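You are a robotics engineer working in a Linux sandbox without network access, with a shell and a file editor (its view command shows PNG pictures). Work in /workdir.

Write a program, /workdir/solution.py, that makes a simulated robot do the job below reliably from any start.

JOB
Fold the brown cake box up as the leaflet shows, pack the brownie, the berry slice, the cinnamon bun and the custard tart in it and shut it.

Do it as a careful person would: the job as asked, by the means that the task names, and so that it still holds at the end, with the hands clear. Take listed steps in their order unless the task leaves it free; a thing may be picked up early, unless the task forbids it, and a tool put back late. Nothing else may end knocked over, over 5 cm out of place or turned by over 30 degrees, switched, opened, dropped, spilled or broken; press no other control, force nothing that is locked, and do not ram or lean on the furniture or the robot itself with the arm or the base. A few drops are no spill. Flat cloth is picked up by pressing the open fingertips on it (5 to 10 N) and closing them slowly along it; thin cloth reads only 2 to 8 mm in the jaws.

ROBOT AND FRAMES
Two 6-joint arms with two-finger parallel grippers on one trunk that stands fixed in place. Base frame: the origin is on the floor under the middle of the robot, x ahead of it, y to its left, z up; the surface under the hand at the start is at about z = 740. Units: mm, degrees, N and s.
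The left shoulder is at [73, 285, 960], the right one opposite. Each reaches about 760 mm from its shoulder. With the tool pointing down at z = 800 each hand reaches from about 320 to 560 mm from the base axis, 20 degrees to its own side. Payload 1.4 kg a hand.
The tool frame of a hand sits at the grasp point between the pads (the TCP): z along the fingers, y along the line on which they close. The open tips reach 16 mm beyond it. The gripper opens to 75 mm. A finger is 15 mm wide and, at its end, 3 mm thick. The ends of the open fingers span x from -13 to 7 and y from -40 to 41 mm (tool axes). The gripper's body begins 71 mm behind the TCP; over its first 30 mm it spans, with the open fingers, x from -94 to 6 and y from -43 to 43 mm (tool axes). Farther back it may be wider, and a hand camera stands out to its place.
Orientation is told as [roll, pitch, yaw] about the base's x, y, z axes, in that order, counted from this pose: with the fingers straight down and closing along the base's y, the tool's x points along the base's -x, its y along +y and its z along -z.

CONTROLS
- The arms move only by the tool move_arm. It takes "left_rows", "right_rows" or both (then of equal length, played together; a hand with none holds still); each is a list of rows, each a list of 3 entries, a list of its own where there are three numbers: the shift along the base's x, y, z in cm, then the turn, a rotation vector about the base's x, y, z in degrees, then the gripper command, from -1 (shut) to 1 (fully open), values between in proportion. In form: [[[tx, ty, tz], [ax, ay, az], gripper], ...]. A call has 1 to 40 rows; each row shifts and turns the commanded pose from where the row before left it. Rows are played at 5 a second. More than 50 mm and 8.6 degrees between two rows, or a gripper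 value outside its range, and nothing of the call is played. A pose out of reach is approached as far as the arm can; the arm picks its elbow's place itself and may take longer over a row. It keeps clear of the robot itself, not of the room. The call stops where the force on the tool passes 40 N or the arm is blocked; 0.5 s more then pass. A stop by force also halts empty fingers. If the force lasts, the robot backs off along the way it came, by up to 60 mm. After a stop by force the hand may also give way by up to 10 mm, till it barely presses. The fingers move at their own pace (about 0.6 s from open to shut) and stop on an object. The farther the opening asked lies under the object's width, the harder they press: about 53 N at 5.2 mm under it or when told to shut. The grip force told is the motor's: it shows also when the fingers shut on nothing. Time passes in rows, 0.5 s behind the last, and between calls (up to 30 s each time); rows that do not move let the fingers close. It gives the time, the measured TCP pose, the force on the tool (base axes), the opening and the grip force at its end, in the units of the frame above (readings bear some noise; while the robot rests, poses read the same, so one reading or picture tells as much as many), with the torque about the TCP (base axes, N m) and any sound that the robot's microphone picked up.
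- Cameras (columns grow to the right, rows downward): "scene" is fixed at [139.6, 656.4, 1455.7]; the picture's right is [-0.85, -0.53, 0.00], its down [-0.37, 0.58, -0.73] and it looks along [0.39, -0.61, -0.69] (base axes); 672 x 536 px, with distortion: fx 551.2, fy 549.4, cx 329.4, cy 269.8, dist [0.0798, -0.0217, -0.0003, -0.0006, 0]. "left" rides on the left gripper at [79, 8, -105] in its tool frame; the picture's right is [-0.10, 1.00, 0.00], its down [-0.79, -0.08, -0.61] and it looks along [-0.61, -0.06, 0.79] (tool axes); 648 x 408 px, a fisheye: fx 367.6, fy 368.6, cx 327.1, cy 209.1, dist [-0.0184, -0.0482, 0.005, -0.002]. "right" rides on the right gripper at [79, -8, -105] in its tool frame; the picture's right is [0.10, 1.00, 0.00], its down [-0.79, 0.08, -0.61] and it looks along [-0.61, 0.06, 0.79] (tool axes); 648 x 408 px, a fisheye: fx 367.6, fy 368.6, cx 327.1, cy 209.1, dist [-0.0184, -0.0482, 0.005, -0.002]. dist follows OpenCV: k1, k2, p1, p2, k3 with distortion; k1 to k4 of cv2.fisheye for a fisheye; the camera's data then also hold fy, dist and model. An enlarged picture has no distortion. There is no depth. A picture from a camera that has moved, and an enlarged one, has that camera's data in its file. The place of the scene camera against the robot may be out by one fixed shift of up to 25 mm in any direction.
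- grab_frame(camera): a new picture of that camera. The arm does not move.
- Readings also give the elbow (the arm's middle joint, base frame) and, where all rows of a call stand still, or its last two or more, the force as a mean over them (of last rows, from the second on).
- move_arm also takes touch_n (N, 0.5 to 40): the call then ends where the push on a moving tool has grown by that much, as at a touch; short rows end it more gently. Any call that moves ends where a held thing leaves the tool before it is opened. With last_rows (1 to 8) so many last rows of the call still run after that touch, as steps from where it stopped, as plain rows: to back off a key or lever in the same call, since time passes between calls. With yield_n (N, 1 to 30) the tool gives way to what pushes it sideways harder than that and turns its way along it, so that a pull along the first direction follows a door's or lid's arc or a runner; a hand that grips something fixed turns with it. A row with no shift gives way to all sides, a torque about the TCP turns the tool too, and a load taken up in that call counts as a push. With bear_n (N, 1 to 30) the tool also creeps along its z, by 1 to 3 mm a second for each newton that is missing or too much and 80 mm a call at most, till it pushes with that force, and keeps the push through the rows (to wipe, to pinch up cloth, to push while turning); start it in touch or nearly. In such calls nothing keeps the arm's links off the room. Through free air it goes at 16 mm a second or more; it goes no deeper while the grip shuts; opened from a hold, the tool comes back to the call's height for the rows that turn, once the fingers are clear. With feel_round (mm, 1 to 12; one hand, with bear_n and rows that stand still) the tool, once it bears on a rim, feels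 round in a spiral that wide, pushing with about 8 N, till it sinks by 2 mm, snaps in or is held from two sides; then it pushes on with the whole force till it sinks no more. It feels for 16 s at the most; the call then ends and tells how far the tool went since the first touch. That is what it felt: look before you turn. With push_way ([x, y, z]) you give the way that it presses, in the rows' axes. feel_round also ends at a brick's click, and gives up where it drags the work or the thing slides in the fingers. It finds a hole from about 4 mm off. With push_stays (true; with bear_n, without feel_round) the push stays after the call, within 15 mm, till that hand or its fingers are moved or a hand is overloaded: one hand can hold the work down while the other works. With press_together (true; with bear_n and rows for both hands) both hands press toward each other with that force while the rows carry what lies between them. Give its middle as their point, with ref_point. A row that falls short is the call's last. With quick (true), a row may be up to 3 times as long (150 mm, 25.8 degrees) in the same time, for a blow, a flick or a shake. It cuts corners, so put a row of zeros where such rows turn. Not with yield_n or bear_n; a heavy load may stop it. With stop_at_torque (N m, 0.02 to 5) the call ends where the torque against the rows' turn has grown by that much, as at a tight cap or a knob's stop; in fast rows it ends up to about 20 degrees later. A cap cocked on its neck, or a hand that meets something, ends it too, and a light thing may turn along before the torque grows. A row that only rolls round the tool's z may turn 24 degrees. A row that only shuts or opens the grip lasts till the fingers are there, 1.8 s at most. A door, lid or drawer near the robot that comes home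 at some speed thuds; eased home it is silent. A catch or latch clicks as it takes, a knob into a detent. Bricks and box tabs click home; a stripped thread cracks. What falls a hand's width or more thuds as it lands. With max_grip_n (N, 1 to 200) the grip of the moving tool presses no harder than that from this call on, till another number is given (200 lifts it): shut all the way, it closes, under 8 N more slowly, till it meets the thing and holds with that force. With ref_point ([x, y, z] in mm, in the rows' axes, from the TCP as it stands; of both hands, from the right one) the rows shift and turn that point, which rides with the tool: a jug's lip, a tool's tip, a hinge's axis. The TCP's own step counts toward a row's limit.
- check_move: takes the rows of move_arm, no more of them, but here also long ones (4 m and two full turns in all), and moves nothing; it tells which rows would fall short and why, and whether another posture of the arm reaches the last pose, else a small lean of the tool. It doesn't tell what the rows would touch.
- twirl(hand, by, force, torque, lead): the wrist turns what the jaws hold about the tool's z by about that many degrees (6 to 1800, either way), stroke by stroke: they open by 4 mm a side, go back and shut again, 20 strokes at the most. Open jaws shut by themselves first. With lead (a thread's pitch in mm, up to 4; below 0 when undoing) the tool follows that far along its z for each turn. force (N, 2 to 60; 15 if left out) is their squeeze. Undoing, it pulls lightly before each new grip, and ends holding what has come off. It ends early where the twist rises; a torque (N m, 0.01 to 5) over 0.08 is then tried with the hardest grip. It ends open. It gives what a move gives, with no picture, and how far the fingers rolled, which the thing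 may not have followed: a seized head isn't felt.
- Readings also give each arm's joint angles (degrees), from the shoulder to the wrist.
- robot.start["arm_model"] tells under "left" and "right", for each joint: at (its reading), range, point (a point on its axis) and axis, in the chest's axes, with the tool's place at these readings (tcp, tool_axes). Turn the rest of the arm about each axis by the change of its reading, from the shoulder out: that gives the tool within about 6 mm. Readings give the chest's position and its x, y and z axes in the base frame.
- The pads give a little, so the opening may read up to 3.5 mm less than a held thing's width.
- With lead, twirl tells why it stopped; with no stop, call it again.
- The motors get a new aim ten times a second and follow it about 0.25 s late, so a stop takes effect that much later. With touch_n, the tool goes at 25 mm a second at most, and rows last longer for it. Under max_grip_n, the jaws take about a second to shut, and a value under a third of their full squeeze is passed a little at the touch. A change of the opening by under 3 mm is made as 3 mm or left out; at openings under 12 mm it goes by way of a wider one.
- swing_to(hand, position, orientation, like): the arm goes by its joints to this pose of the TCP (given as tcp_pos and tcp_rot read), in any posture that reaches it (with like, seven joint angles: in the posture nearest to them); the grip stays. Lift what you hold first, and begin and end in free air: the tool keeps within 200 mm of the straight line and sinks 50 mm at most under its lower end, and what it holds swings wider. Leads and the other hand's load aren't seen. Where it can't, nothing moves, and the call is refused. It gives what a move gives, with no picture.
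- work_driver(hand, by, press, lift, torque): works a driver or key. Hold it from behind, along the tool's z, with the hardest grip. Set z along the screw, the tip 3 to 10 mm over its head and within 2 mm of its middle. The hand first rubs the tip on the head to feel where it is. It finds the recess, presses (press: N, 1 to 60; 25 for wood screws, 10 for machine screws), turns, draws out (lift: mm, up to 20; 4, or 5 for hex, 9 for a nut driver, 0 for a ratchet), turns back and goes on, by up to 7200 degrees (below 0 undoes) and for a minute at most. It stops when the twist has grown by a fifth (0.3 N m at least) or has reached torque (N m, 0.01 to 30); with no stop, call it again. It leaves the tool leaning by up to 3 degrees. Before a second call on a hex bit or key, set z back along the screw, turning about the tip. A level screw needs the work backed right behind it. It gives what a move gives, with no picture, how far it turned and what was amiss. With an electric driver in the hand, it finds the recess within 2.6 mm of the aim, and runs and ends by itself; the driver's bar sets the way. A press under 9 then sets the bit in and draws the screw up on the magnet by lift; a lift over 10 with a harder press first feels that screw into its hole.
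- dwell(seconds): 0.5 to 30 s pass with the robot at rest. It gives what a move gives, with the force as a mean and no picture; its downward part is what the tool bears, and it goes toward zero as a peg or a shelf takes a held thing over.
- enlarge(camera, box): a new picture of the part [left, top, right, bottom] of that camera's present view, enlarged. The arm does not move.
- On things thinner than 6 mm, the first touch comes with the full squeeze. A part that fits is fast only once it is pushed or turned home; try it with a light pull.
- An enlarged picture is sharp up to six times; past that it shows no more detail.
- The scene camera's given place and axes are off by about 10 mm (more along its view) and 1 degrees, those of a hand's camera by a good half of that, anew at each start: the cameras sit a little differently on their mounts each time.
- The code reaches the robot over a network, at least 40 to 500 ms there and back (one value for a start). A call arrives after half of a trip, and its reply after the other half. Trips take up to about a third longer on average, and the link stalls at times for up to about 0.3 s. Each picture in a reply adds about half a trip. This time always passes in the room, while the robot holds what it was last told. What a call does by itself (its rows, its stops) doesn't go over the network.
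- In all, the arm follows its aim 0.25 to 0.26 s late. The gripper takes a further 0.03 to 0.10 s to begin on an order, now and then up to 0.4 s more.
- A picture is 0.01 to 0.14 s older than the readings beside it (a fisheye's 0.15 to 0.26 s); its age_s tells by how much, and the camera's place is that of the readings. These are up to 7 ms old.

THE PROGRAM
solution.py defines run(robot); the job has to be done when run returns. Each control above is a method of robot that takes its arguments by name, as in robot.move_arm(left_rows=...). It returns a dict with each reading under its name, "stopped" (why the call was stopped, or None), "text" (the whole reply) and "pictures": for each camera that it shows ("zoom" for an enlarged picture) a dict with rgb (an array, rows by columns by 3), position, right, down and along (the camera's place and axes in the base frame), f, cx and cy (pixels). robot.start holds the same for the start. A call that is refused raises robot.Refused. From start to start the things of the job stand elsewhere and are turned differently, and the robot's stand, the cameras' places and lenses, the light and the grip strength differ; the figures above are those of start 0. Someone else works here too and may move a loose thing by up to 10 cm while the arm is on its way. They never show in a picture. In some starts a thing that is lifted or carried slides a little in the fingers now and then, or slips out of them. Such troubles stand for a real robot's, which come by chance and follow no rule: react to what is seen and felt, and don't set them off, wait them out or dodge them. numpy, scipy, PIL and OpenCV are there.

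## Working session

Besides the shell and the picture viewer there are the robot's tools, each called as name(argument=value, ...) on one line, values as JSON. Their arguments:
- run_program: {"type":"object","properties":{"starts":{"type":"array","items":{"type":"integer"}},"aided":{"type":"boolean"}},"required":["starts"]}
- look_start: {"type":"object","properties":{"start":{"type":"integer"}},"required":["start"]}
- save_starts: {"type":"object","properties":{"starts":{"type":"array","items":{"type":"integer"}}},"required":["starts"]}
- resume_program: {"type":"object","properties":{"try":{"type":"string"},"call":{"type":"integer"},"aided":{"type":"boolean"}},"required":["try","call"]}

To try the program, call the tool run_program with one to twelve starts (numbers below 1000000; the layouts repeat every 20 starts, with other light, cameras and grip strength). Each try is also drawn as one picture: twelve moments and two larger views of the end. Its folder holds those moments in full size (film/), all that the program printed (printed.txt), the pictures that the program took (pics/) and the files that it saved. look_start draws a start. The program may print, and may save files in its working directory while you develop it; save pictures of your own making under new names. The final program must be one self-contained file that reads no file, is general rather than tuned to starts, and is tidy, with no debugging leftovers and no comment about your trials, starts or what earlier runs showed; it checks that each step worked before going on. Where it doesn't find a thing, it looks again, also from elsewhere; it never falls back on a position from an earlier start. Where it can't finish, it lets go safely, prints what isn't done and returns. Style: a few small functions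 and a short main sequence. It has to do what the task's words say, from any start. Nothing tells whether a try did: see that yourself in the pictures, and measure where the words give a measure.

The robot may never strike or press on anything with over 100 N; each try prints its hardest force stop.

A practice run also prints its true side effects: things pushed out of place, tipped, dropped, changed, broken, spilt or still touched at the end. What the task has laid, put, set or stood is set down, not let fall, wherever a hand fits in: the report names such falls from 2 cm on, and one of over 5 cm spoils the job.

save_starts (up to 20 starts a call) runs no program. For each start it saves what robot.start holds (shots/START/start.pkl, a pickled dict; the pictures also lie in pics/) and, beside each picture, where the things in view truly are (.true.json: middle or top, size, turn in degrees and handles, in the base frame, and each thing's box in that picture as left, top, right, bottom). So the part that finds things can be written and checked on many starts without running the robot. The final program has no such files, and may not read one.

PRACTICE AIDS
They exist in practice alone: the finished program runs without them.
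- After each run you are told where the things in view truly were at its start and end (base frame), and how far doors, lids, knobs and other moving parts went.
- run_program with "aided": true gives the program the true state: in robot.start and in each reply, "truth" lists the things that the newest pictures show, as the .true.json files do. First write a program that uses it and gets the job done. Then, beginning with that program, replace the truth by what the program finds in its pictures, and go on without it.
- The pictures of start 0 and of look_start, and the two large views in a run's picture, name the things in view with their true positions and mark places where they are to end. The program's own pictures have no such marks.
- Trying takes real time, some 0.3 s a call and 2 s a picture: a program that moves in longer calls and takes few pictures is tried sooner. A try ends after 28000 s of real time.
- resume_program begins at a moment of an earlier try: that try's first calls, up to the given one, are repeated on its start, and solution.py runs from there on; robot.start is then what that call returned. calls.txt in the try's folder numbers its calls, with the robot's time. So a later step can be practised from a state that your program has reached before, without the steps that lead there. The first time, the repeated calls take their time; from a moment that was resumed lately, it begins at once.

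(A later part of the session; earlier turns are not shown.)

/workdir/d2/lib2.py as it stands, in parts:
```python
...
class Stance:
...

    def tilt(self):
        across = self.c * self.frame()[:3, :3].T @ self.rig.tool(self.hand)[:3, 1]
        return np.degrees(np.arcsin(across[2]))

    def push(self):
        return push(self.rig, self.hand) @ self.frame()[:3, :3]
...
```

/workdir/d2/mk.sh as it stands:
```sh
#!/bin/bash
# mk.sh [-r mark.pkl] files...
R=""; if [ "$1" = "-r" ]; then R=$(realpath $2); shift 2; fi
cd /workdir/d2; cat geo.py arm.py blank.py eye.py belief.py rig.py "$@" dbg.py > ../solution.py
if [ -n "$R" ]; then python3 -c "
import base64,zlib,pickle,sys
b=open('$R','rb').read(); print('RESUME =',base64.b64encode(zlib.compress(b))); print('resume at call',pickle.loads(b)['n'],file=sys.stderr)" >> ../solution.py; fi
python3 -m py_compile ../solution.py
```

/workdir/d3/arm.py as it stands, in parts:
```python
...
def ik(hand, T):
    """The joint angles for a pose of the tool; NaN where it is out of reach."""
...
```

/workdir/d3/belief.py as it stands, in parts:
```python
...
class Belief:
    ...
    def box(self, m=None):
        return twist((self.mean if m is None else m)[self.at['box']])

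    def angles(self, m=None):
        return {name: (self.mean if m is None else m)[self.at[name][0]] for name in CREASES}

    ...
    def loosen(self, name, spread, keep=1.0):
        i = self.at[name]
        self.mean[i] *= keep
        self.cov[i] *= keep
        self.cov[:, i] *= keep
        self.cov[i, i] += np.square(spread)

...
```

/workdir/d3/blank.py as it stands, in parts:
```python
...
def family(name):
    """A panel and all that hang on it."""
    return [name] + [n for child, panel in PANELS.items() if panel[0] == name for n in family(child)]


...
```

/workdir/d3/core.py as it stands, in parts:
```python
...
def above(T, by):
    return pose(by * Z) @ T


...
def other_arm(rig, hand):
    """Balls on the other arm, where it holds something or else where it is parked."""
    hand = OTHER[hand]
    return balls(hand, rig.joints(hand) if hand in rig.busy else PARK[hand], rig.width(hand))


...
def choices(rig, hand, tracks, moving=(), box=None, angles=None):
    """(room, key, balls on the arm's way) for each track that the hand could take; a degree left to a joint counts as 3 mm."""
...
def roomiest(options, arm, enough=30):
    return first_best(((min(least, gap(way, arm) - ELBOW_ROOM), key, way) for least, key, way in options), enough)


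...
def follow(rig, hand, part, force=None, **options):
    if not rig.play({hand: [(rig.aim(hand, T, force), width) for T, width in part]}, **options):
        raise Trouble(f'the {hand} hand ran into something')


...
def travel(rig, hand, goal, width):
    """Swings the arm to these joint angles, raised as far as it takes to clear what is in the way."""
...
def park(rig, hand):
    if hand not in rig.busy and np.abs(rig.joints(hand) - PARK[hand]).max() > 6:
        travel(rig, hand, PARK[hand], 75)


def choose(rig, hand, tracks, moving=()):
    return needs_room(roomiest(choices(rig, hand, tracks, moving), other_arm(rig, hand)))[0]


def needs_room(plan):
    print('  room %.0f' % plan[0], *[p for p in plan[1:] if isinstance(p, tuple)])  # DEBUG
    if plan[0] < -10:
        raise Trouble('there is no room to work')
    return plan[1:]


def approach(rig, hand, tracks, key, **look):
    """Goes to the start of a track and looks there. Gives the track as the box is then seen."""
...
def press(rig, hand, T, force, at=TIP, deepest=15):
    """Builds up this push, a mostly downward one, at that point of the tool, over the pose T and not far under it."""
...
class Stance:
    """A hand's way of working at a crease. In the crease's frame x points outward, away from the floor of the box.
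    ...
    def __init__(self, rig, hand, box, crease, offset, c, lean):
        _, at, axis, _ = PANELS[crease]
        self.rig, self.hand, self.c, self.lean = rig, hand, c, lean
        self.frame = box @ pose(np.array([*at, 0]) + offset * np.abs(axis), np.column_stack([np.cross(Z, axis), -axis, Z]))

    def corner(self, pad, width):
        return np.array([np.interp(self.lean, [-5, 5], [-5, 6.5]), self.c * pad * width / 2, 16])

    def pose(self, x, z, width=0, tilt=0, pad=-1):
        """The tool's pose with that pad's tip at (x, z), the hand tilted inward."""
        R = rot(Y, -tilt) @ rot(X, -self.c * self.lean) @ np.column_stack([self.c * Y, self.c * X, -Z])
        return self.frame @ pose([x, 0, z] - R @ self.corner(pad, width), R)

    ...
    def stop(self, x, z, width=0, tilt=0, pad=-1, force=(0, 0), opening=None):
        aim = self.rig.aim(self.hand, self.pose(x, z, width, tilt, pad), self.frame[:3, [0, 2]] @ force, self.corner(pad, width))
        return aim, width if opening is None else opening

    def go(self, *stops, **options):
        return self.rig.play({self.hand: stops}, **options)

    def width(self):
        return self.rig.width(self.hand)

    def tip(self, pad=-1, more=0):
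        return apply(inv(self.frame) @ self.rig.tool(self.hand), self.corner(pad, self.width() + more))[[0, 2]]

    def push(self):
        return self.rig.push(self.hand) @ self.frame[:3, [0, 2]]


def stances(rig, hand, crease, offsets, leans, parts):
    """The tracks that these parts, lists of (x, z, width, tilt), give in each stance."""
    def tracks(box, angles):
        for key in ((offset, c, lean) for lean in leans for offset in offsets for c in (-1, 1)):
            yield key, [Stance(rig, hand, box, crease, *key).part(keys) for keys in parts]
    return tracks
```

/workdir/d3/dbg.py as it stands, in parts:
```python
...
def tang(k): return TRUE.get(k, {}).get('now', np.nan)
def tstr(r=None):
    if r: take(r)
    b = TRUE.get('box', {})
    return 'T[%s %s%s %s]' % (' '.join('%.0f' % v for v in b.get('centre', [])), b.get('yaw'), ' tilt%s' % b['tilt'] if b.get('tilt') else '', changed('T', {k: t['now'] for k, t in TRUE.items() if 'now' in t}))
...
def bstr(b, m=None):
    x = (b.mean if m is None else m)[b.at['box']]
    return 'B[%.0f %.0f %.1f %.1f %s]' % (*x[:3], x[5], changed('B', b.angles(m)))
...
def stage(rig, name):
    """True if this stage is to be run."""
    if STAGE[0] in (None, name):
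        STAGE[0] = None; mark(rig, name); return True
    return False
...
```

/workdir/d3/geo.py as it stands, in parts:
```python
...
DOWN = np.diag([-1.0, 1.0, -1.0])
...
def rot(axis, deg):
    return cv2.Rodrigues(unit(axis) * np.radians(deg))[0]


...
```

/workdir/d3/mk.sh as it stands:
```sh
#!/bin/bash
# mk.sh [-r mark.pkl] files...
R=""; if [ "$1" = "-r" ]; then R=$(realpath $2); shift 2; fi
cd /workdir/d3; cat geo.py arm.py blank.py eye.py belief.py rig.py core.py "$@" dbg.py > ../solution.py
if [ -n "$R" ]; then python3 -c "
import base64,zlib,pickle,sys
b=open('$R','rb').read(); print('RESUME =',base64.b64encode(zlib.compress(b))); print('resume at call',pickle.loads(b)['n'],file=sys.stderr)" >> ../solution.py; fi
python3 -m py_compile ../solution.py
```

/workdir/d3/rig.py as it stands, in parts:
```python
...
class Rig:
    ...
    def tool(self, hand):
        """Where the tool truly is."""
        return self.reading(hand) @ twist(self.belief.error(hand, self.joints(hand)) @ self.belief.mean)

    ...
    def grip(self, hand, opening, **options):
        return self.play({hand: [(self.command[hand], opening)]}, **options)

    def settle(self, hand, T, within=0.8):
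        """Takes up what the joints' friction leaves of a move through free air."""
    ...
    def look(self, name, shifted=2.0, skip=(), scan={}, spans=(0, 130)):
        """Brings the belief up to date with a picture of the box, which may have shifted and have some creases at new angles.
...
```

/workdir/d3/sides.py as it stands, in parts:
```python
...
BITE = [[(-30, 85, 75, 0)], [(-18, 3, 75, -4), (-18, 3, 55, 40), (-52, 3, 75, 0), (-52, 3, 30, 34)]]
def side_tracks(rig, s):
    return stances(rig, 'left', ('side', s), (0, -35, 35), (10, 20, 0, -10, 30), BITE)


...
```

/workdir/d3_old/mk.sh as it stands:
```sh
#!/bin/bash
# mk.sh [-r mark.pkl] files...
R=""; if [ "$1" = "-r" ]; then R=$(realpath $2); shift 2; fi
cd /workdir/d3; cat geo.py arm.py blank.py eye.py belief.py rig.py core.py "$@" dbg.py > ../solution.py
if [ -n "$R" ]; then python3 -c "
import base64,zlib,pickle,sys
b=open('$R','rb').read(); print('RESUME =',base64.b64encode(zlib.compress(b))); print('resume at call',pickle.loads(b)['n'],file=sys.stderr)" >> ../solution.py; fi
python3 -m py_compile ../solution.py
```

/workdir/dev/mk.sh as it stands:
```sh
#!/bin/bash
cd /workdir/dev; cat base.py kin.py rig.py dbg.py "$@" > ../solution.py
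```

```bash
cd /workdir
cat > d3/e3.py <<'E'


def loaded(rig, hand):
    saved, lf = deepcopy(rig.belief.__dict__), dict(rig.looked_from)
    rig.belief.loosen(('left', 'slack'), [4, 4, 4, 1.5, 1.5, 1.5])
    ok = rig.look('left', shifted=0, spans=(0,))
    s = '%s in%s out%s' % ('' if ok else '?', hand.tip(-1), hand.tip(1))
    rig.belief.__dict__.update(saved); rig.looked_from = lf
    return s


def probe(hand, tilt, name):
    rig = hand.rig
    T = hand.pose(19.5, 1.5, 75, tilt, 0)
    follow(rig, 'left', [(above(T, 50), 75), (above(T, 8), 75)], step=15, max_grip_n=200)
    rig.settle('left', above(T, 8), 1.5)
    rig.go('left', T, step=4)
    press(rig, 'left', T, -22 * Z, hand.corner(0, 0), deepest=10)
    s = 'tilt %.1f read %s%s F%s vis%s' % (tilt, hand.tip(-1), hand.tip(1), hand.push().round(), loaded(rig, hand))
    rig.grip('left', 58, max_grip_n=9, wait=4)
    s += ' w%.0f/%.0f' % (hand.width(), rig.last['left_gripper_force'])
    at = hand.tip(-1, 6)
    hand.go(*[hand.stop(*at, hand.width() + 6, t, force=(-2, -22), opening=58) for t in (-1, 1, 3, 5)])
    s += ' w%.0f a%.0f F%s' % (hand.width(), tang(name), hand.push().round())
    hand.go(hand.stop(*hand.tip(-1), hand.width(), 0, force=(0, -4), opening=58))
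    hand.go(hand.stop(*hand.tip(-1), hand.width(), 0, force=(0, -4), opening=75), hand.stop(*BITE[0][0]), step=20, max_grip_n=200)
    print(s)


def trial(rig):
    rig.look('left', spans=(250,)), rig.look('scene', shifted=0)
    park(rig, 'right')
    for s in (1, -1):
        name, tracks = ('side', s), side_tracks(rig, s)
        if roomiest(choices(rig, 'left', tracks), other_arm(rig, 'left'))[0] > 10:
            key = choose(rig, 'left', tracks, family(name))
            approach(rig, 'left', tracks, key, shifted=5)
            for tilt in (-2.5, -4.5, -0.5):
                probe(Stance(rig, 'left', rig.belief.box(), name, *key), tilt, name)
                rig.look('left', shifted=6)
E
d3/mk.sh sides.py e3.py
```

```text
(no output)
```

run_program(starts=[0,14,5], aided=true)

```text
start 0: the program ran to its end; ended at 107 s after 71 calls; force stops 0; side effects: none; picture: runs/069_start0/film.png
truly, at the start (base frame, mm): brown cake box middle [326.0, 50.0, 741.0], turned -36.0 degrees; brownie middle [448.0, -179.0, 759.0], turned -60.0 degrees; brown cake box inside top [327.0, 51.0, 743.0], turned -36.0 degrees; berry slice middle [490.0, -258.0, 759.0], turned -66.0 degrees; cinnamon bun middle [365.0, -223.0, 761.0], turned -43.0 degrees; custard tart middle [407.0, -300.0, 759.0], turned -63.0 degrees; brown cake box front wall middle [258.0, -46.0, 741.0], turned to -0.0 degrees (shut 90.0, open 0.0); brown cake box wall top middle [241.0, -69.0, 741.0], turned to -0.0 degrees (shut 90.0, open 0.0); brown cake box inner wall middle [224.0, -92.0, 741.0], turned to 0.0 degrees (shut 90.0, open 0.0); brown cake box left front ear middle [167.0, 20.0, 741.0], turned to -0.0 degrees (shut 90.0, open 0.0); brown cake box left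 side middle [235.0, 115.0, 741.0], turned to 0.0 degrees (shut 90.0, open 0.0); brown cake box right front ear middle [349.0, -111.0, 741.0], turned to -0.0 degrees (shut 90.0, open 0.0); brown cake box right side middle [417.0, -16.0, 741.0], turned to 0.0 degrees (shut 90.0, open 0.0); serving slate middle [428.0, -240.0, 744.0], turned -63.0 degrees; brown cake box back wall middle [395.0, 145.0, 741.0], turned to -0.0 degrees (shut 90.0, open 0.0); brown cake box left back ear middle [304.0, 210.0, 741.0], turned to 0.0 degrees (shut 90.0, open 0.0)
truly, at the end (base frame, mm): brown cake box middle [329.0, 42.0, 742.0], turned -35.0 degrees; brownie middle [448.0, -179.0, 759.0], turned -60.0 degrees; brown cake box inside top [330.0, 43.0, 743.0], turned -35.0 degrees; berry slice middle [490.0, -258.0, 759.0], turned -66.0 degrees; cinnamon bun middle [365.0, -223.0, 761.0], turned -43.0 degrees; custard tart middle [407.0, -300.0, 759.0], turned -63.0 degrees; brown cake box left side middle [237.0, 106.0, 742.0], turned to 1.2 degrees (shut 90.0, open 0.0); brown cake box left front ear middle [170.0, 10.0, 742.0], turned to 0.0 degrees (shut 90.0, open 0.0); brown cake box left back ear middle [305.0, 202.0, 742.0], turned to 0.0 degrees (shut 90.0, open 0.0); brown cake box front wall middle [262.0, -54.0, 742.0], turned to 0.0 degrees (shut 90.0, open 0.0); brown cake box back wall middle [397.0, 138.0, 742.0], turned to 0.0 degrees (shut 90.0, open 0.0); brown cake box wall top middle [245.0, -78.0, 742.0], turned to -0.0 degrees (shut 90.0, open 0.0); brown cake box inner wall middle [229.0, -101.0, 742.0], turned to 0.0 degrees (shut 90.0, open 0.0); brown cake box right side middle [421.0, -23.0, 742.0], turned to 1.1 degrees (shut 90.0, open 0.0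); brown cake box left lid wing middle [379.0, 291.0, 742.0], turned to 0.0 degrees (shut 90.0, open 0.0); brown cake box right front ear middle [353.0, -119.0, 742.0], turned to 0.0 degrees (shut 90.0, open 0.0)
truly, parts that move: brown cake box front wall turns from 90 (shut) to 0 (open) degrees: -0 at the start, -0 to -0 on the way, 0 at the end; brown cake box wall top turns from 90 (shut) to 0 (open) degrees: -0 at the start, -0 to -0 on the way, -0 at the end; brown cake box inner wall turns from 90 (shut) to 0 (open) degrees: 0 at the start, 0 to 0 on the way, 0 at the end; brown cake box left front ear turns from 90 (shut) to 0 (open) degrees: -0 at the start, -0 to -0 on the way, 0 at the end; brown cake box left side turns from 90 (shut) to 0 (open) degrees: 0 at the start, 0 to 9.1 on the way, 1.2 at the end; brown cake box right front ear turns from 90 (shut) to 0 (open) degrees: -0 at the start, -0 to -0 on the way, 0 at the end; brown cake box right side turns from 90 (shut) to 0 (open) degrees: 0 at the start, 0 to 9.7 on the way, 1.1 at the end; brown cake box back wall turns from 90 (shut) to 0 (open) degrees: -0 at the start, -0 to -0 on the way, 0 at the end
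  room 40 (0, -1, 10)
tilt -2.5 read [-17.9   2.9][56.5 -0.3] F[  4. -19.] vis in[-16.9   4.7] out[57.4  1.8] w64/10 w63 a10 F[ -1. -23.]
tilt -4.5 read [-16.6   5.1][57.6 -0.3] F[  5. -20.] vis in[-13.9   7. ] out[60.3  1.6] w58/0 w58 a0 F[ -1. -22.]
tilt -0.5 read [-19.5  -1.1][55.2 -2.3] F[ -1. -25.] vis in[-18.7   2.9] out[56.   2.3] w67/11 w67 a8 F[ -2. -28.]
  room 21 (0, 1, -10)
tilt -2.5 read [-15.9   1.8][58.7 -1.6] F[  3. -19.] vis in[-15.8   2.8] out[58.8 -1.2] w64/7 w64 a8 F[ -5. -27.]
tilt -4.5 read [-16.6   4. ][57.8 -1.8] F[  2. -23.] vis in[-15.6   5.1] out[58.9 -1.2] w59/0 w59 a1 F[ -3. -19.]
tilt -0.5 read [-17.2   0.4][57.5 -1. ] F[ -5. -22.] vis in[-15.7   1.5] out[59.  -0.3] w67/11 w67 a9 F[ -5. -23.]

start 14: the program ran to its end; ended at 112 s after 79 calls; force stops 0; side effects: none; picture: runs/069_start14/film.png
truly, at the start (base frame, mm): brown cake box middle [407.0, 114.0, 741.0], turned 32.0 degrees; brownie middle [585.0, -319.0, 759.0], turned 25.0 degrees; brown cake box inside top [406.0, 115.0, 743.0], turned 32.0 degrees; berry slice middle [667.0, -284.0, 759.0], turned 19.0 degrees; cinnamon bun middle [622.0, -405.0, 761.0], turned 42.0 degrees; custard tart middle [703.0, -370.0, 759.0], turned 22.0 degrees; brown cake box left side middle [312.0, 55.0, 741.0], turned to 0.0 degrees (shut 90.0, open 0.0); brown cake box left back ear middle [250.0, 154.0, 741.0], turned to 0.0 degrees (shut 90.0, open 0.0); brown cake box left front ear middle [374.0, -45.0, 741.0], turned to -0.0 degrees (shut 90.0, open 0.0); brown cake box back wall middle [345.0, 213.0, 741.0], turned to -0.0 degrees (shut 90.0, open 0.0); brown cake box front wall middle [469.0, 14.0, 741.0], turned to -0.0 degrees (shut 90.0, open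 0.0); brown cake box wall top middle [484.0, -11.0, 741.0], turned to -0.0 degrees (shut 90.0, open 0.0); brown cake box left lid wing middle [198.0, 258.0, 741.0], turned to 0.0 degrees (shut 90.0, open 0.0); brown cake box inner wall middle [499.0, -35.0, 741.0], turned to -0.0 degrees (shut 90.0, open 0.0); brown cake box lid middle [286.0, 309.0, 741.0], turned to -0.0 degrees (shut 90.0, open 0.0); brown cake box right side middle [502.0, 173.0, 741.0], turned to -0.0 degrees (shut 90.0, open 0.0)
truly, at the end (base frame, mm): brown cake box middle [411.0, 115.0, 742.0], turned 32.0 degrees; brownie middle [585.0, -319.0, 759.0], turned 25.0 degrees; brown cake box inside top [410.0, 116.0, 743.0], turned 32.0 degrees; berry slice middle [667.0, -284.0, 759.0], turned 19.0 degrees; cinnamon bun middle [622.0, -405.0, 761.0], turned 42.0 degrees; custard tart middle [703.0, -370.0, 759.0], turned 22.0 degrees; brown cake box left side middle [317.0, 55.0, 742.0], turned to 0.8 degrees (shut 90.0, open 0.0); brown cake box left front ear middle [380.0, -44.0, 742.0], turned to 0.0 degrees (shut 90.0, open 0.0); brown cake box left back ear middle [254.0, 154.0, 742.0], turned to 0.0 degrees (shut 90.0, open 0.0); brown cake box front wall middle [474.0, 16.0, 742.0], turned to 0.0 degrees (shut 90.0, open 0.0); brown cake box back wall middle [349.0, 214.0, 742.0], turned to 0.0 degrees (shut 90.0, open 0.0); brown cake box wall top middle [490.0, -9.0, 742.0], turned to -0.0 degrees (shut 90.0, open 0.0); brown cake box inner wall middle [505.0, -33.0, 742.0], turned to -0.0 degrees (shut 90.0, open 0.0); brown cake box right side middle [506.0, 175.0, 742.0], turned to 1.0 degrees (shut 90.0, open 0.0); brown cake box right front ear middle [569.0, 76.0, 742.0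], turned to 0.0 degrees (shut 90.0, open 0.0); brown cake box left lid wing middle [201.0, 257.0, 742.0], turned to 0.0 degrees (shut 90.0, open 0.0)
truly, parts that move: brown cake box left side turns from 90 (shut) to 0 (open) degrees: 0 at the start, 0 to 9.8 on the way, 0.8 at the end; brown cake box left back ear turns from 90 (shut) to 0 (open) degrees: 0 at the start, 0 to 0 on the way, 0 at the end; brown cake box left front ear turns from 90 (shut) to 0 (open) degrees: -0 at the start, -0 to -0 on the way, 0 at the end; brown cake box back wall turns from 90 (shut) to 0 (open) degrees: -0 at the start, -0 to -0 on the way, 0 at the end; brown cake box front wall turns from 90 (shut) to 0 (open) degrees: -0 at the start, -0 to -0 on the way, 0 at the end; brown cake box wall top turns from 90 (shut) to 0 (open) degrees: -0 at the start, -0 to -0 on the way, -0 at the end; brown cake box left lid wing turns from 90 (shut) to 0 (open) degrees: 0 at the start, 0 to 0 on the way, 0 at the end; brown cake box inner wall turns from 90 (shut) to 0 (open) degrees: -0 at the start, -0 to -0 on the way, -0 at the end
  room 39 (0, 1, 10)
tilt -2.5 read [-17.6   2.5][56.9 -0.6] F[  3. -26.] vis in[-16.8   4.5] out[57.7  1.7] w65/6 w65 a9 F[ -2. -26.]
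tilt -4.5 read [-17.7   5.3][56.3 -0.6] F[  2. -21.] vis in[-17.9   7.1] out[56.1  1.2] w59/0 w59 a1 F[ -1. -26.]
tilt -0.5 read [-19.4   0. ][55.1 -1.8] F[ -2. -25.] vis in[-18.2   3.7] out[56.4  2. ] w69/12 w68 a9 F[ -2. -27.]
  room 39 (0, -1, 10)
tilt -2.5 read [-16.7   1.6][57.9 -1.2] F[  3. -24.] vis in[-17.9   2.9] out[56.7  0. ] w64/6 w62 a8 F[ -6. -24.]
tilt -4.5 read [-16.    4.4][58.  -0.8] F[  3. -19.] vis in[-18.3   5.3] out[55.6 -0.3] w58/0 w58 a1 F[ -4. -18.]
tilt -0.5 read [-19.5   0.4][55.  -1.5] F[ -3. -23.] vis in[-20.4   1.8] out[54.2 -0.7] w71/6 w69 a10 F[ -4. -23.]

start 5: the program ran to its end; ended at 109 s after 78 calls; force stops 0; side effects: none; picture: runs/069_start5/film.png
truly, at the start (base frame, mm): brown cake box middle [423.0, 240.0, 741.0], turned 2.0 degrees; brownie middle [516.0, -66.0, 759.0], turned -34.0 degrees; brown cake box inside top [423.0, 242.0, 743.0], turned 2.0 degrees; berry slice middle [587.0, -119.0, 759.0], turned -40.0 degrees; cinnamon bun middle [459.0, -141.0, 761.0], turned -17.0 degrees; custard tart middle [530.0, -193.0, 759.0], turned -37.0 degrees; brown cake box left side middle [311.0, 237.0, 741.0], turned to 0.0 degrees (shut 90.0, open 0.0); brown cake box left front ear middle [315.0, 120.0, 741.0], turned to -0.0 degrees (shut 90.0, open 0.0); brown cake box front wall middle [427.0, 123.0, 741.0], turned to -0.0 degrees (shut 90.0, open 0.0); brown cake box wall top middle [427.0, 94.0, 741.0], turned to -0.0 degrees (shut 90.0, open 0.0); brown cake box inner wall middle [428.0, 66.0, 741.0], turned to 0.0 degrees (shut 90.0, open 0.0); brown cake box left back ear middle [308.0, 354.0, 741.0], turned to 0.0 degrees (shut 90.0, open 0.0); brown cake box back wall middle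 [420.0, 358.0, 741.0], turned to -0.0 degrees (shut 90.0, open 0.0); brown cake box right side middle [535.0, 243.0, 741.0], turned to 0.0 degrees (shut 90.0, open 0.0); brown cake box right front ear middle [538.0, 126.0, 741.0], turned to -0.0 degrees (shut 90.0, open 0.0); brown cake box right back ear middle [532.0, 360.0, 741.0], turned to 0.0 degrees (shut 90.0, open 0.0)
truly, at the end (base frame, mm): brown cake box middle [420.0, 238.0, 742.0], turned 1.0 degrees; brownie middle [516.0, -66.0, 759.0], turned -34.0 degrees; brown cake box inside top [420.0, 240.0, 743.0], turned 1.0 degrees; berry slice middle [587.0, -119.0, 759.0], turned -40.0 degrees; cinnamon bun middle [459.0, -141.0, 761.0], turned -17.0 degrees; custard tart middle [530.0, -193.0, 759.0], turned -37.0 degrees; brown cake box left side middle [308.0, 236.0, 742.0], turned to 1.1 degrees (shut 90.0, open 0.0); brown cake box left front ear middle [310.0, 118.0, 742.0], turned to 0.1 degrees (shut 90.0, open 0.0); brown cake box front wall middle [422.0, 121.0, 742.0], turned to 0.0 degrees (shut 90.0, open 0.0); brown cake box wall top middle [423.0, 92.0, 742.0], turned to -0.0 degrees (shut 90.0, open 0.0); brown cake box left back ear middle [305.0, 353.0, 742.0], turned to 0.0 degrees (shut 90.0, open 0.0); brown cake box inner wall middle [424.0, 64.0, 742.0], turned to -0.0 degrees (shut 90.0, open 0.0); brown cake box back wall middle [417.0, 356.0, 742.0], turned to 0.0 degrees (shut 90.0, open 0.0); brown cake box right side middle [532.0, 241.0, 742.0], turned to 0.9 degrees (shut 90.0, open 0.0); brown cake box right front ear middle [534.0, 123.0, 742.0], turned to 0.0 degrees (shut 90.0, open 0.0); brown cake box right back ear middle [529.0, 358.0, 742.0], turned to 0.0 degrees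 (shut 90.0, open 0.0)
truly, parts that move: brown cake box left side turns from 90 (shut) to 0 (open) degrees: 0 at the start, -0.1 to 7.5 on the way, 1.1 at the end; brown cake box left front ear turns from 90 (shut) to 0 (open) degrees: -0 at the start, -0 to 0.1 on the way, 0.1 at the end; brown cake box front wall turns from 90 (shut) to 0 (open) degrees: -0 at the start, -0 to -0 on the way, 0 at the end; brown cake box wall top turns from 90 (shut) to 0 (open) degrees: -0 at the start, -0 to -0 on the way, -0 at the end; brown cake box inner wall turns from 90 (shut) to 0 (open) degrees: 0 at the start, 0 to 0 on the way, -0 at the end; brown cake box left back ear turns from 90 (shut) to 0 (open) degrees: 0 at the start, 0 to 0 on the way, 0 at the end; brown cake box back wall turns from 90 (shut) to 0 (open) degrees: -0 at the start, -0 to -0 on the way, 0 at the end; brown cake box right side turns from 90 (shut) to 0 (open) degrees: 0 at the start, 0 to 9.8 on the way, 0.9 at the end
  room 37 (0, -1, 10)
tilt -2.5 read [-19.3   1.4][55.  -2.5] F[  3. -24.] vis in[-17.5   4.7] out[56.9  1.5] w66/8 w66 a10 F[ -2. -26.]
tilt -4.5 read [-17.8   1.1][56.1 -5.4] F[  2. -25.] vis in[-16.6   6.9] out[57.4  0.6] w58/0 w58 a1 F[ -1. -25.]
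tilt -0.5 read [-19.4  -3. ][55.4 -4.2] F[ -1. -23.] vis in[-18.1   2.8] out[56.7  2.1] w67/12 w67 a9 F[ -2. -25.]
  room 30 (-35, -1, 20)
tilt -2.5 read [-16.    1.8][58.7 -1.5] F[  2. -20.] vis in[-16.7   3.8] out[58. -0.] w59/8 w59 a8 F[ -4. -22.]
tilt -4.5 read [-9.4 -1.6][64.7 -6.1] F[ -6. -26.] vis in[-9.6  1.3] out[64.4 -4.2] w66/10 w58 a1 F[ -3. -24.]
tilt -0.5 read [-13.7  -2.7][60.7 -3.1] F[ -5. -25.] vis in[-15.2   1.7] out[59.2  0.4] w67/9 w67 a7 F[ -3. -25.]
```

```bash
cd /workdir
cat tmp/t5.py; ls runs/067_start1 runs/067_start1/pics | head -40; cat d2/front.py d2/e12.py
```

```text
import os; os.environ['MODS']='geo arm blank'
exec(open('d2/off.py').read())
ims=[]
xs=np.arange(860,60,-2.6); ys=np.arange(740,-480,-2.6)
G=np.stack(np.meshgrid(xs,ys,indexing='ij'),-1); G=np.concatenate([G,np.full(G.shape[:2]+(1,),740)],-1)
for i in range(20):
    s,th=start(i); pic=s['pictures']['scene']
    P=apply(inv(camera_pose(pic)),G); uv=project(pic,P)
    im=sample(pic['rgb'],uv); im[(uv<0).any(-1)|(uv[...,0]>671)|(uv[...,1]>535)]=0
    im=np.ascontiguousarray(im)
    px=lambda p:(int((740-p[1])/2.6),int((860-p[0])/2.6))
    for x in range(200,900,100): cv2.line(im,px((x,740)),px((x,700)),(255,255,0),1)
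    cv2.line(im,px((400,740)),px((400,-480)),(255,255,0),1); cv2.line(im,px((60,0)),px((860,0)),(255,255,0),1)
    b=th['']; B=pose(b['centre'],rot(Z,b['yaw']))
    for n,p in PANELS.items():
        cv2.polylines(im,[np.array([px(apply(B,[*q,0])) for q in p[3]])],True,(255,0,0),1)
    b=th.get('serving slate')
    if b:
        B=pose(b['centre'],rot(Z,b['yaw'])); cv2.polylines(im,[np.array([px(apply(B,[u*85,v*95,0])) for u,v in((1,1),(1,-1),(-1,-1),(-1,1))])],True,(0,255,0),1)
    cv2.putText(im,str(i),(5,20),0,.7,(255,255,255),2); ims.append(im)
sheet(ims,4,'tmp/a.png')
runs/067_start1:
calls.txt
film
film.png
log.pkl
mark_a.pkl
mark_b.pkl
pics
printed.txt
solution.py
v000_left.jpg
v001_scene.jpg
v004_scene.jpg
v006_right.jpg
v012_left.jpg
v024_left.jpg
v027_right.jpg
v033_left.jpg
v046_left.jpg

runs/067_start1/pics:
000_left.json
000_left.png
000_right.json
000_right.png
000_scene.json
000_scene.png
001_left.json
001_left.png
002_scene.json
002_scene.png
006_scene.json
006_scene.png
009_right.json
009_right.png
016_left.json
016_left.png
032_left.json
032_left.png
036_right.json


def hold_tracks(box, s, angle):
    for lean in (50, 35, 20, 0):
        for v in (0, 20, 40):
            for c in (-1, 1):
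                T = box @ folded({('side', s): angle})['side', s] @ tool_pose([s * 116, v, 1.5], rot(Z, s * lean) @ (-s * X), c * Y)
                yield (lean, v, c), [[(pose(70 * Z) @ T, 50), (T, 50)]]


def press(rig, hand, T, force):
    for _ in range(8):
        pressed = -push(rig, hand)[2]
        if pressed > force - 4:
            break
        rig.go(hand, pose(Z * (rig.tool(hand) - T)[2, 3]) @ T, force=-min(force, pressed + 10) * Z, step=8)


def roll_front(rig):
    keys = [([x, 0, z], -1, w, tilt) for x, z, w, tilt in (
        (125, 70, 0, -40), (118, 10, 0, -50), (92, 9, 0, -50), (80, 30, 0, -50), (58, 60, 0, -40), (28, 80, 0, -30), (0, 86, 0, -20),
        (-18, 82, 14, -22), (-30, 68, 38, -22), (-36, 55, 42, -18), (-35, 41, 39, -8), (-28, 29, 31, 0), (-21, 21, 22, 0))]
    h = choose(rig, 'right', 'front', (15,), (0, 10, 15, 20), keys, obstacles(rig, [('ear', s, -1) for s in (-1, 1)] + family('front')))
    arm = swept('right', [(h.pose(*key), key[2]) for key in keys[5:]])
    key, _ = roomiest('left', hold_tracks(rig.belief.box(), -1, 93), np.vstack([obstacles(rig, [('side', -1)]), arm]), 10)
    come, = dict(hold_tracks(rig.belief.box(), -1, 93))[key]
    arrive(rig, 'left', *come[0])
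    rig.look('left', shifted=5)
    come, = dict(hold_tracks(rig.belief.box(), -1, 93))[key]
    follow(rig, 'left', come, step=20)
    rig.grip('left', 0, max_grip_n=200, wait=3)
    press(rig, 'left', come[1][0], 16); tell(rig, 'left', 'hold')
    rig.belief.expect(('side', -1), 92, 2)
    for key in (([30, 0, 130], 0, 0, 0), ([100, 0, 110], 0, 0, -20), keys[0]):
        arrive(rig, 'right', h.pose(*key), 0)
        rig.look('right', shifted=3)
    h.go(*[h.stop(*k) for k in keys[1:5]], h.stop(*keys[5], (-3, 0, 0)), h.stop(*keys[6], (-4, 0, 0)), step=10, turn=4); tell(rig, 'right', 'up')
    for k, f in zip(keys[7:], ((-5, 0, -2), (-5, 0, -4), (-4, 0, -5), (-2, 0, -5), (0, 0, -5), (0, 0, -5), (0, 0, -5))):
        h.go(h.stop(*k, f), step=8, turn=4); tell(rig, 'right', 'in')


def fine():
    print('     ', ' '.join('%s=%.1f' % (short(k), tang(k)) for k in ('front', 'rim', 'inner', ('side', 1), ('side', -1), ('ear', 1, -1), ('ear', -1, -1))))


def finish(rig):
    h = Stance(rig, 'right', crease_frame('front', 15), -1, 15)
    fine()
    h.go(h.stop([1.5, 0, 20], 1, 30, 3), h.stop([1.5, 0, 8], 1, 30, 3, -2 * Z), step=4, turn=3); tell(rig, 'right', 'deep'); fine()
    for w, tilt in ((24, 0), (20, -2), (16, -4), (12, -4), (8, -3), (0, 0)):
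        h.go(h.stop([1.5, 0, 8], 1, max(w, 9), tilt, opening=w), step=3, turn=3); tell(rig, 'right', 'shut'); fine()
    for grip in (25, 12):
        h.go(h.stop([-3, 0, h.tip()[2] - 1], 0, 0, 0, -0.5 * grip * Z), step=3, max_grip_n=grip, wait=3); tell(rig, 'right', 'down'); fine()
    h.go(h.stop([-3, 0, 22], 0, 45), h.stop([-3, 0, 110], 0, 45), step=15, max_grip_n=200); tell(rig, 'right', 'free')
    for name in ('front', 'rim', 'inner', ('side', 1), ('side', -1), ('ear', 1, -1), ('ear', -1, -1)):
        rig.belief.expect(name, 90, 2)
    rig.look('right')




def seat(rig, u):
    h = Stance(rig, 'right', crease_frame('front', u), -1, 15)
    arrive(rig, 'right', h.pose([-6, 0, 85]), 0)
    rig.look('right')
    rig.settle('right', h.pose([-6, 0, 60]))
    for f in (6, 12, 20, 28):
        h.go(h.stop([-6, 0, min(h.tip()[2], 56)], force=-f * Z), step=4); tell(rig, 'right', 'seat'); fine()
    h.go(h.stop([-6, 0, 100])); fine()


def trial(rig):
    global VERBOSE
    VERBOSE = False
    if stage(rig, 'g'):
        seat(rig, 15)
        rig.grip('left', 50, wait=2)
        park(rig, 'left')
        park(rig, 'right')
        rig.look('scene'); fine()
    if stage(rig, 'h'): pass
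```

```bash
cd /workdir; python3 - <<'E'
import cv2,glob,numpy as np
ims=[]
for r in ['067_start1','067_start3','067_start5','067_start7','067_start13','067_start17','068_start0','068_start11','068_start14']:
    f=sorted(glob.glob(f'runs/{r}/pics/*scene.png'))
    print(r,[x.split('/')[-1] for x in f][:4])
    ims.append(cv2.imread(f[min(2,len(f)-1)] if '000_' in f[0] else f[1]))
W=np.vstack([np.hstack(ims[i:i+3]) for i in (0,3,6)])
cv2.imwrite('tmp/a.png',cv2.resize(W,None,fx=.8,fy=.8,interpolation=cv2.INTER_AREA))
E
```

```text
067_start1 ['000_scene.png', '002_scene.png', '006_scene.png']
067_start3 ['000_scene.png', '002_scene.png', '006_scene.png']
067_start5 ['000_scene.png', '002_scene.png', '006_scene.png']
067_start7 ['000_scene.png', '002_scene.png', '006_scene.png']
067_start13 ['000_scene.png', '002_scene.png', '006_scene.png']
067_start17 ['000_scene.png', '002_scene.png', '006_scene.png']
068_start0 ['000_scene.png', '002_scene.png', '006_scene.png']
068_start11 ['000_scene.png', '002_scene.png', '006_scene.png']
068_start14 ['000_scene.png', '002_scene.png', '006_scene.png']
```

View /workdir/tmp/a.png

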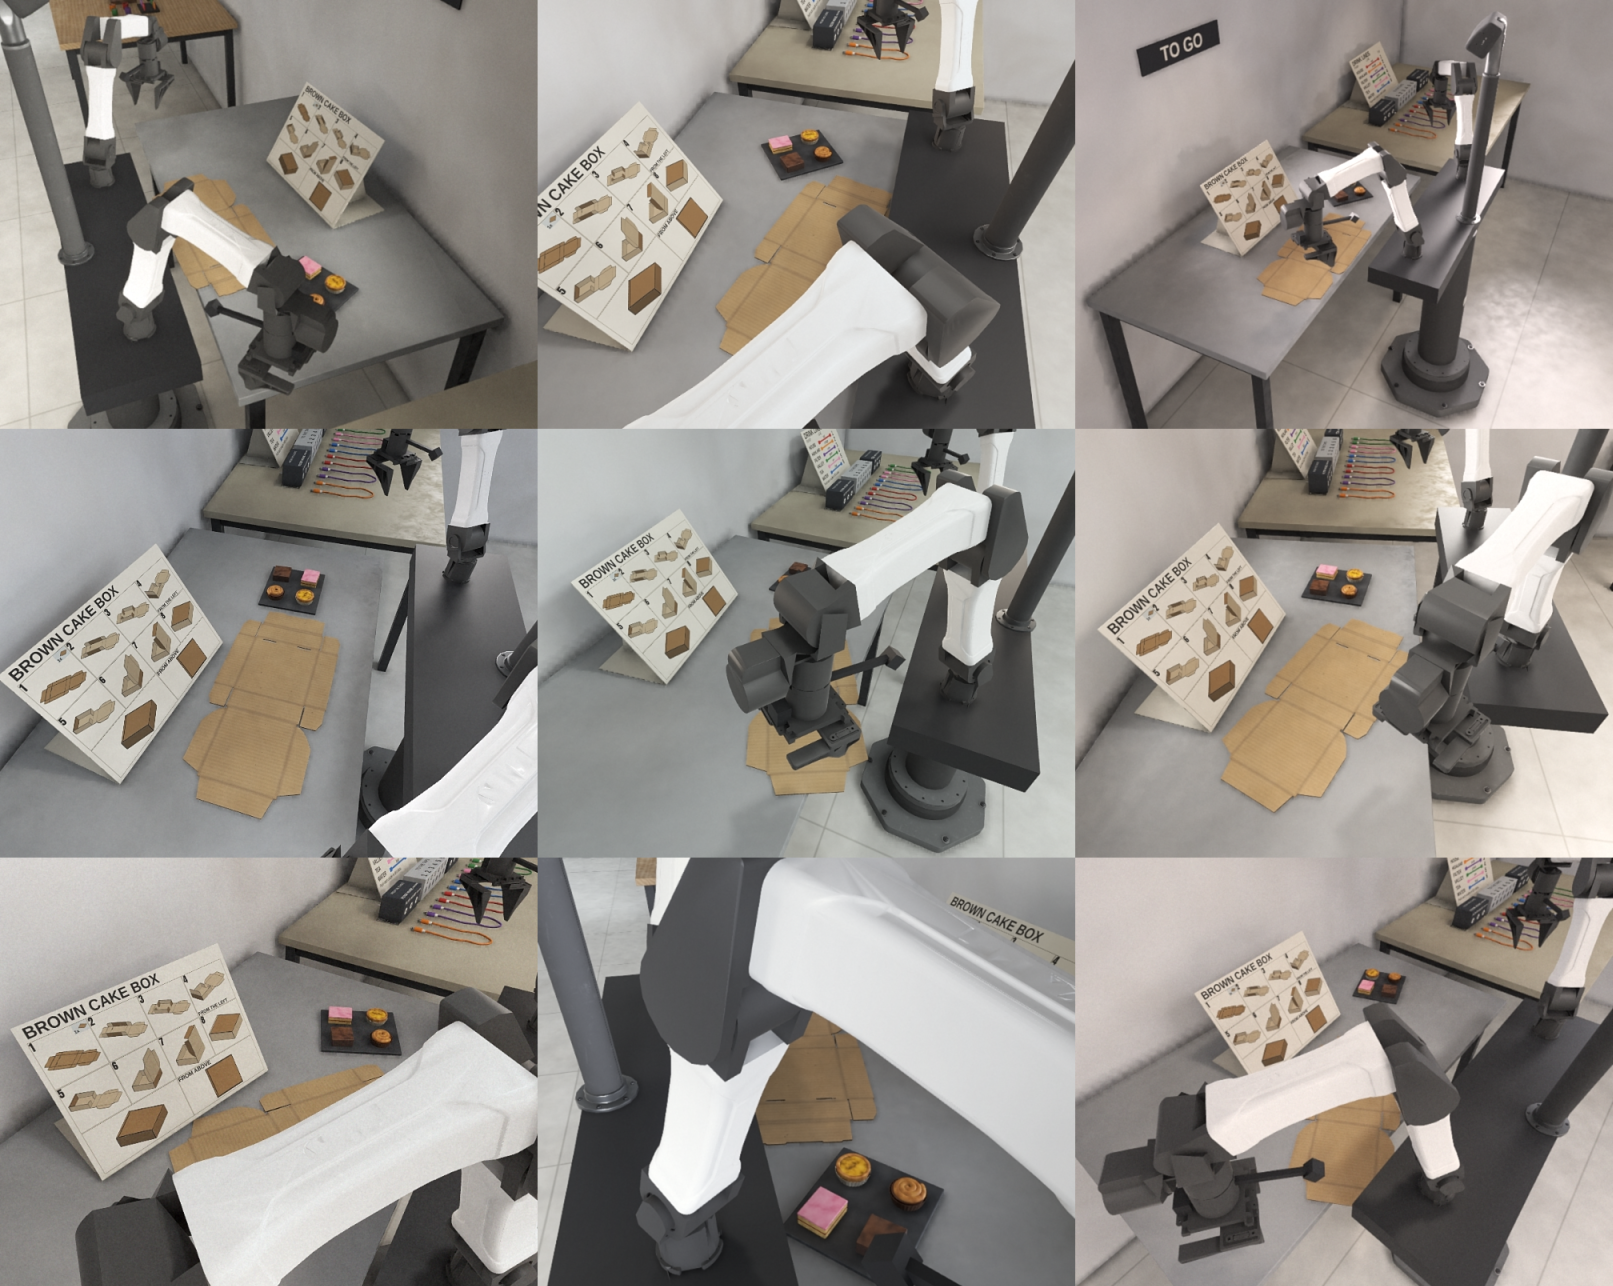

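```bash
cd /workdir
cat > d3/sides.py <<'E'


# ---------------------------------------------------------------- the side walls

BITE = [[(-30, 85, 75, 0)], [(-18, 3, 75, -2), (-18, 3, 55, 42), (-55, 3, 75, 0), (-55, 3, 30, 40)]]
BEARING = (-4, -22)


def side_tracks(rig, s):
    return stances(rig, 'left', ('side', s), (0, -35, 35), (10, 20, 0, -10, 30), BITE)


def behind(angle, r, off=4):
    """The point, in a crease's frame, that lies off the middle of a wall at that angle, on its outer side."""
    c, s = np.cos(np.radians(angle)), np.sin(np.radians(angle))
    return r * c + off * s, 1.5 + r * s - off * c


def nip(hand, width, tilts, grip):
    """A small step in which the hand closes and tilts about its inner fingertip, which keeps bearing on the floor."""
    opening, at = max(width, hand.width() - 6), hand.tip(-1, 6)
    ok = hand.go(*[hand.stop(*at, (hand.width() + opening) / 2 + 6, tilt, force=BEARING, opening=opening) for tilt in tilts], max_grip_n=grip)
    TRACE.append('%.0f(%.0f,%.0f/%.0f;%.0f,%.0f)' % (tang(hand.crease), hand.tip()[0], hand.width(), hand.rig.last['left_gripper_force'], *hand.push()))  # DEBUG
    return ok


def bend(hand, inside, most):
    """Takes the wall by its edge, then, once it can be closed on, by its outer face; as far as that angle."""
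    for tilts in ((1, 4, 8, 13, 18), (23, 28), (34,), (40,), *[(40,)] * 4):
        if hand.width() > 1.1 * inside and not nip(hand, inside, tilts, 12):
            return
    reach = -hand.tip()[0]
    if hand.width() < 1.1 * inside + 12 and reach > 25:
        for angle in (*range(112, most - 4, 9), most):
            x, z = np.subtract(behind(angle, 0.66 * reach, 1.5), (-reach, 4))
            if not nip(hand, np.hypot(x, z), [np.degrees(np.arctan2(z, x))], 28):
                return


def bite(hand, angle, level, most):
    """One fingertip holds the floor down; the other pad takes the wall, and the hand tilts and closes."""
    rig, inside = hand.rig, min(55, 68 - 51 * np.cos(np.radians(angle - 4)))
    T = hand.pose(37.5 - inside, 3 + 0.65 * level, 75, level, 0)
    follow(rig, 'left', [(above(T, 75), 75), (above(T, 8), 75)], step=15, max_grip_n=200)
    rig.settle('left', above(T, 8), 1.5)
    rig.go('left', T, step=4)
    press(rig, 'left', T, -22 * Z, hand.corner(0 if angle < 4 else -1, 75), deepest=10)
    TRACE[:] = ['  bite %.0f in %.0f: %s' % (angle, inside, hand.tip())]  # DEBUG
    rig.grip('left', 60, max_grip_n=12, wait=3)
    bend(hand, inside, most if inside > 47 else 138)
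    at, tilt, widths = hand.tip(-1, 6), hand.tilt(), [*np.arange(hand.width(), 75, 8), 75, 75]
    hand.go(*[hand.stop(*at, width + 6, tilt, force=(0, -5), opening=lag) for width, lag in zip(widths[1:], widths)],
            hand.stop(at[0], 45, 81, tilt, opening=75), hand.stop(*BITE[0][0]), step=20, max_grip_n=200)
    print(*TRACE, 'rest %.0f' % tang(hand.crease), 'ear %.0f' % tang(('ear', hand.crease[1], 1)))  # DEBUG


TRACE = []  # DEBUG


def fold_side(rig, s):
    belief, name, most, tracks = rig.belief, ('side', s), 153, side_tracks(rig, s)
    for level in (-1.3, -1.3, -0.3, -2.3, -1.3, -0.3, -2.3, -1.3, 0, -2):
        key = choose(rig, 'left', tracks, family(name))
        approach(rig, 'left', tracks, key, shifted=6, scan={name: range(0, 105, 7)})
        angle = belief.angles()[name]
        if angle > 87:
            return
        bite(Stance(rig, 'left', belief.box(), name, *key), angle, level if angle < 4 else 0, most)
        if angle > 68:
            most += 3
            for t in (-1, 1):
                belief.loosen(('ear', s, t), 8)
E
python3 - <<'E'
s=open('d3/core.py').read()
s=s.replace("self.rig, self.hand, self.c, self.lean = rig, hand, c, lean","self.rig, self.hand, self.crease, self.c, self.lean = rig, hand, crease, c, lean")
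s=s.replace("""    def push(self):
        return self.rig.push(self.hand) @""","""    def tilt(self):
        return np.degrees(np.arcsin(self.c * self.rig.tool(self.hand)[2, 1]))

    def push(self):
        return self.rig.push(self.hand) @""")
s=s.replace("""    print('  room %.0f' % plan[0], *[p for p in plan[1:] if isinstance(p, tuple)])  # DEBUG
""","""    said('  room %.0f' % plan[0], *[p for p in plan[1:] if isinstance(p, tuple)])  # DEBUG
""")
open('d3/core.py','w').write(s)
s=open('d3/dbg.py').read()
s=s.replace("VERBOSE = False\n","""VERBOSE = False
SAID = [None]
def said(*a):
    if a[1:] != SAID[0]: print(*a)
    SAID[0] = a[1:]
""")
open('d3/dbg.py','w').write(s)
E
cat > d3/e2.py <<'E'


def trial(rig):
    if stage(rig, 'a'):
        print(rig.look('left', spans=(250,)), end=' ')
        park(rig, 'right')
        for hand, ys in (('left', (480, 260, 40)), ('right', (-80, -280))):
            for y in ys:
                travel(rig, hand, ik(hand, pose([380, y, 975], rot(Z, -90 if hand == 'left' else -75) @ DOWN)), 75)
                print(rig.look(hand, shifted=0, spans=(0, 60)), end=' ')
            park(rig, hand)
        print(bstr(rig.belief))
        for s in (1, -1):
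            if roomiest(choices(rig, 'left', side_tracks(rig, s)), other_arm(rig, 'left'))[0] > 10:
                fold_side(rig, s)
                print(bstr(rig.belief), tstr())
    stage(rig, 'b')
E
MODS='geo arm' python3 - <<'E'
exec(open('d3/off.py').read())
for hand, ys in (('left', (480, 260, 40)), ('right', (-80, -280))):
    for y in ys:
        for yaw in (-90,-75,-60): print(hand,y,yaw,ik(hand, pose([380, y, 975], rot(Z, yaw) @ DOWN)).round())
E
d3/mk.sh sides.py e2.py
```

```text
left 480 -90 [ -23.   17.   87.   77.   90. -113.]
left 480 -75 [-23.  19.  83.  78.  90. -98.]
left 480 -60 [-23.  22.  80.  79.  90. -83.]
left 260 -90 [ 15.  13.  91.  76.  90. -75.]
left 260 -75 [ 14.  15.  88.  76.  90. -61.]
left 260 -60 [ 13.  17.  86.  77.  90. -47.]
left 40 -90 [ 44.  42.  49.  90.  90. -46.]
left 40 -75 [ 42.  45.  44.  92.  90. -33.]
left 40 -60 [ 41.  47.  40.  94.  90. -19.]
right -80 -90 [ 29.  21.  81.  78.  90. 119.]
right -80 -75 [ 28.  23.  78.  79.  90. 103.]
right -80 -60 [28. 26. 74. 80. 90. 88.]
right -280 -90 [-4. 11. 94. 75. 90. 86.]
right -280 -75 [-4. 13. 91. 76. 90. 71.]
right -280 -60 [-3. 15. 88. 76. 90. 57.]
```

```bash
cd /workdir; sed -i 's/(480, 260, 40)/(450, 260, 80)/; s/pose(\[380, y, 975\]/pose([370, y, 965]/' d3/e2.py; d3/mk.sh sides.py e2.py
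```

```text
(no output)
```

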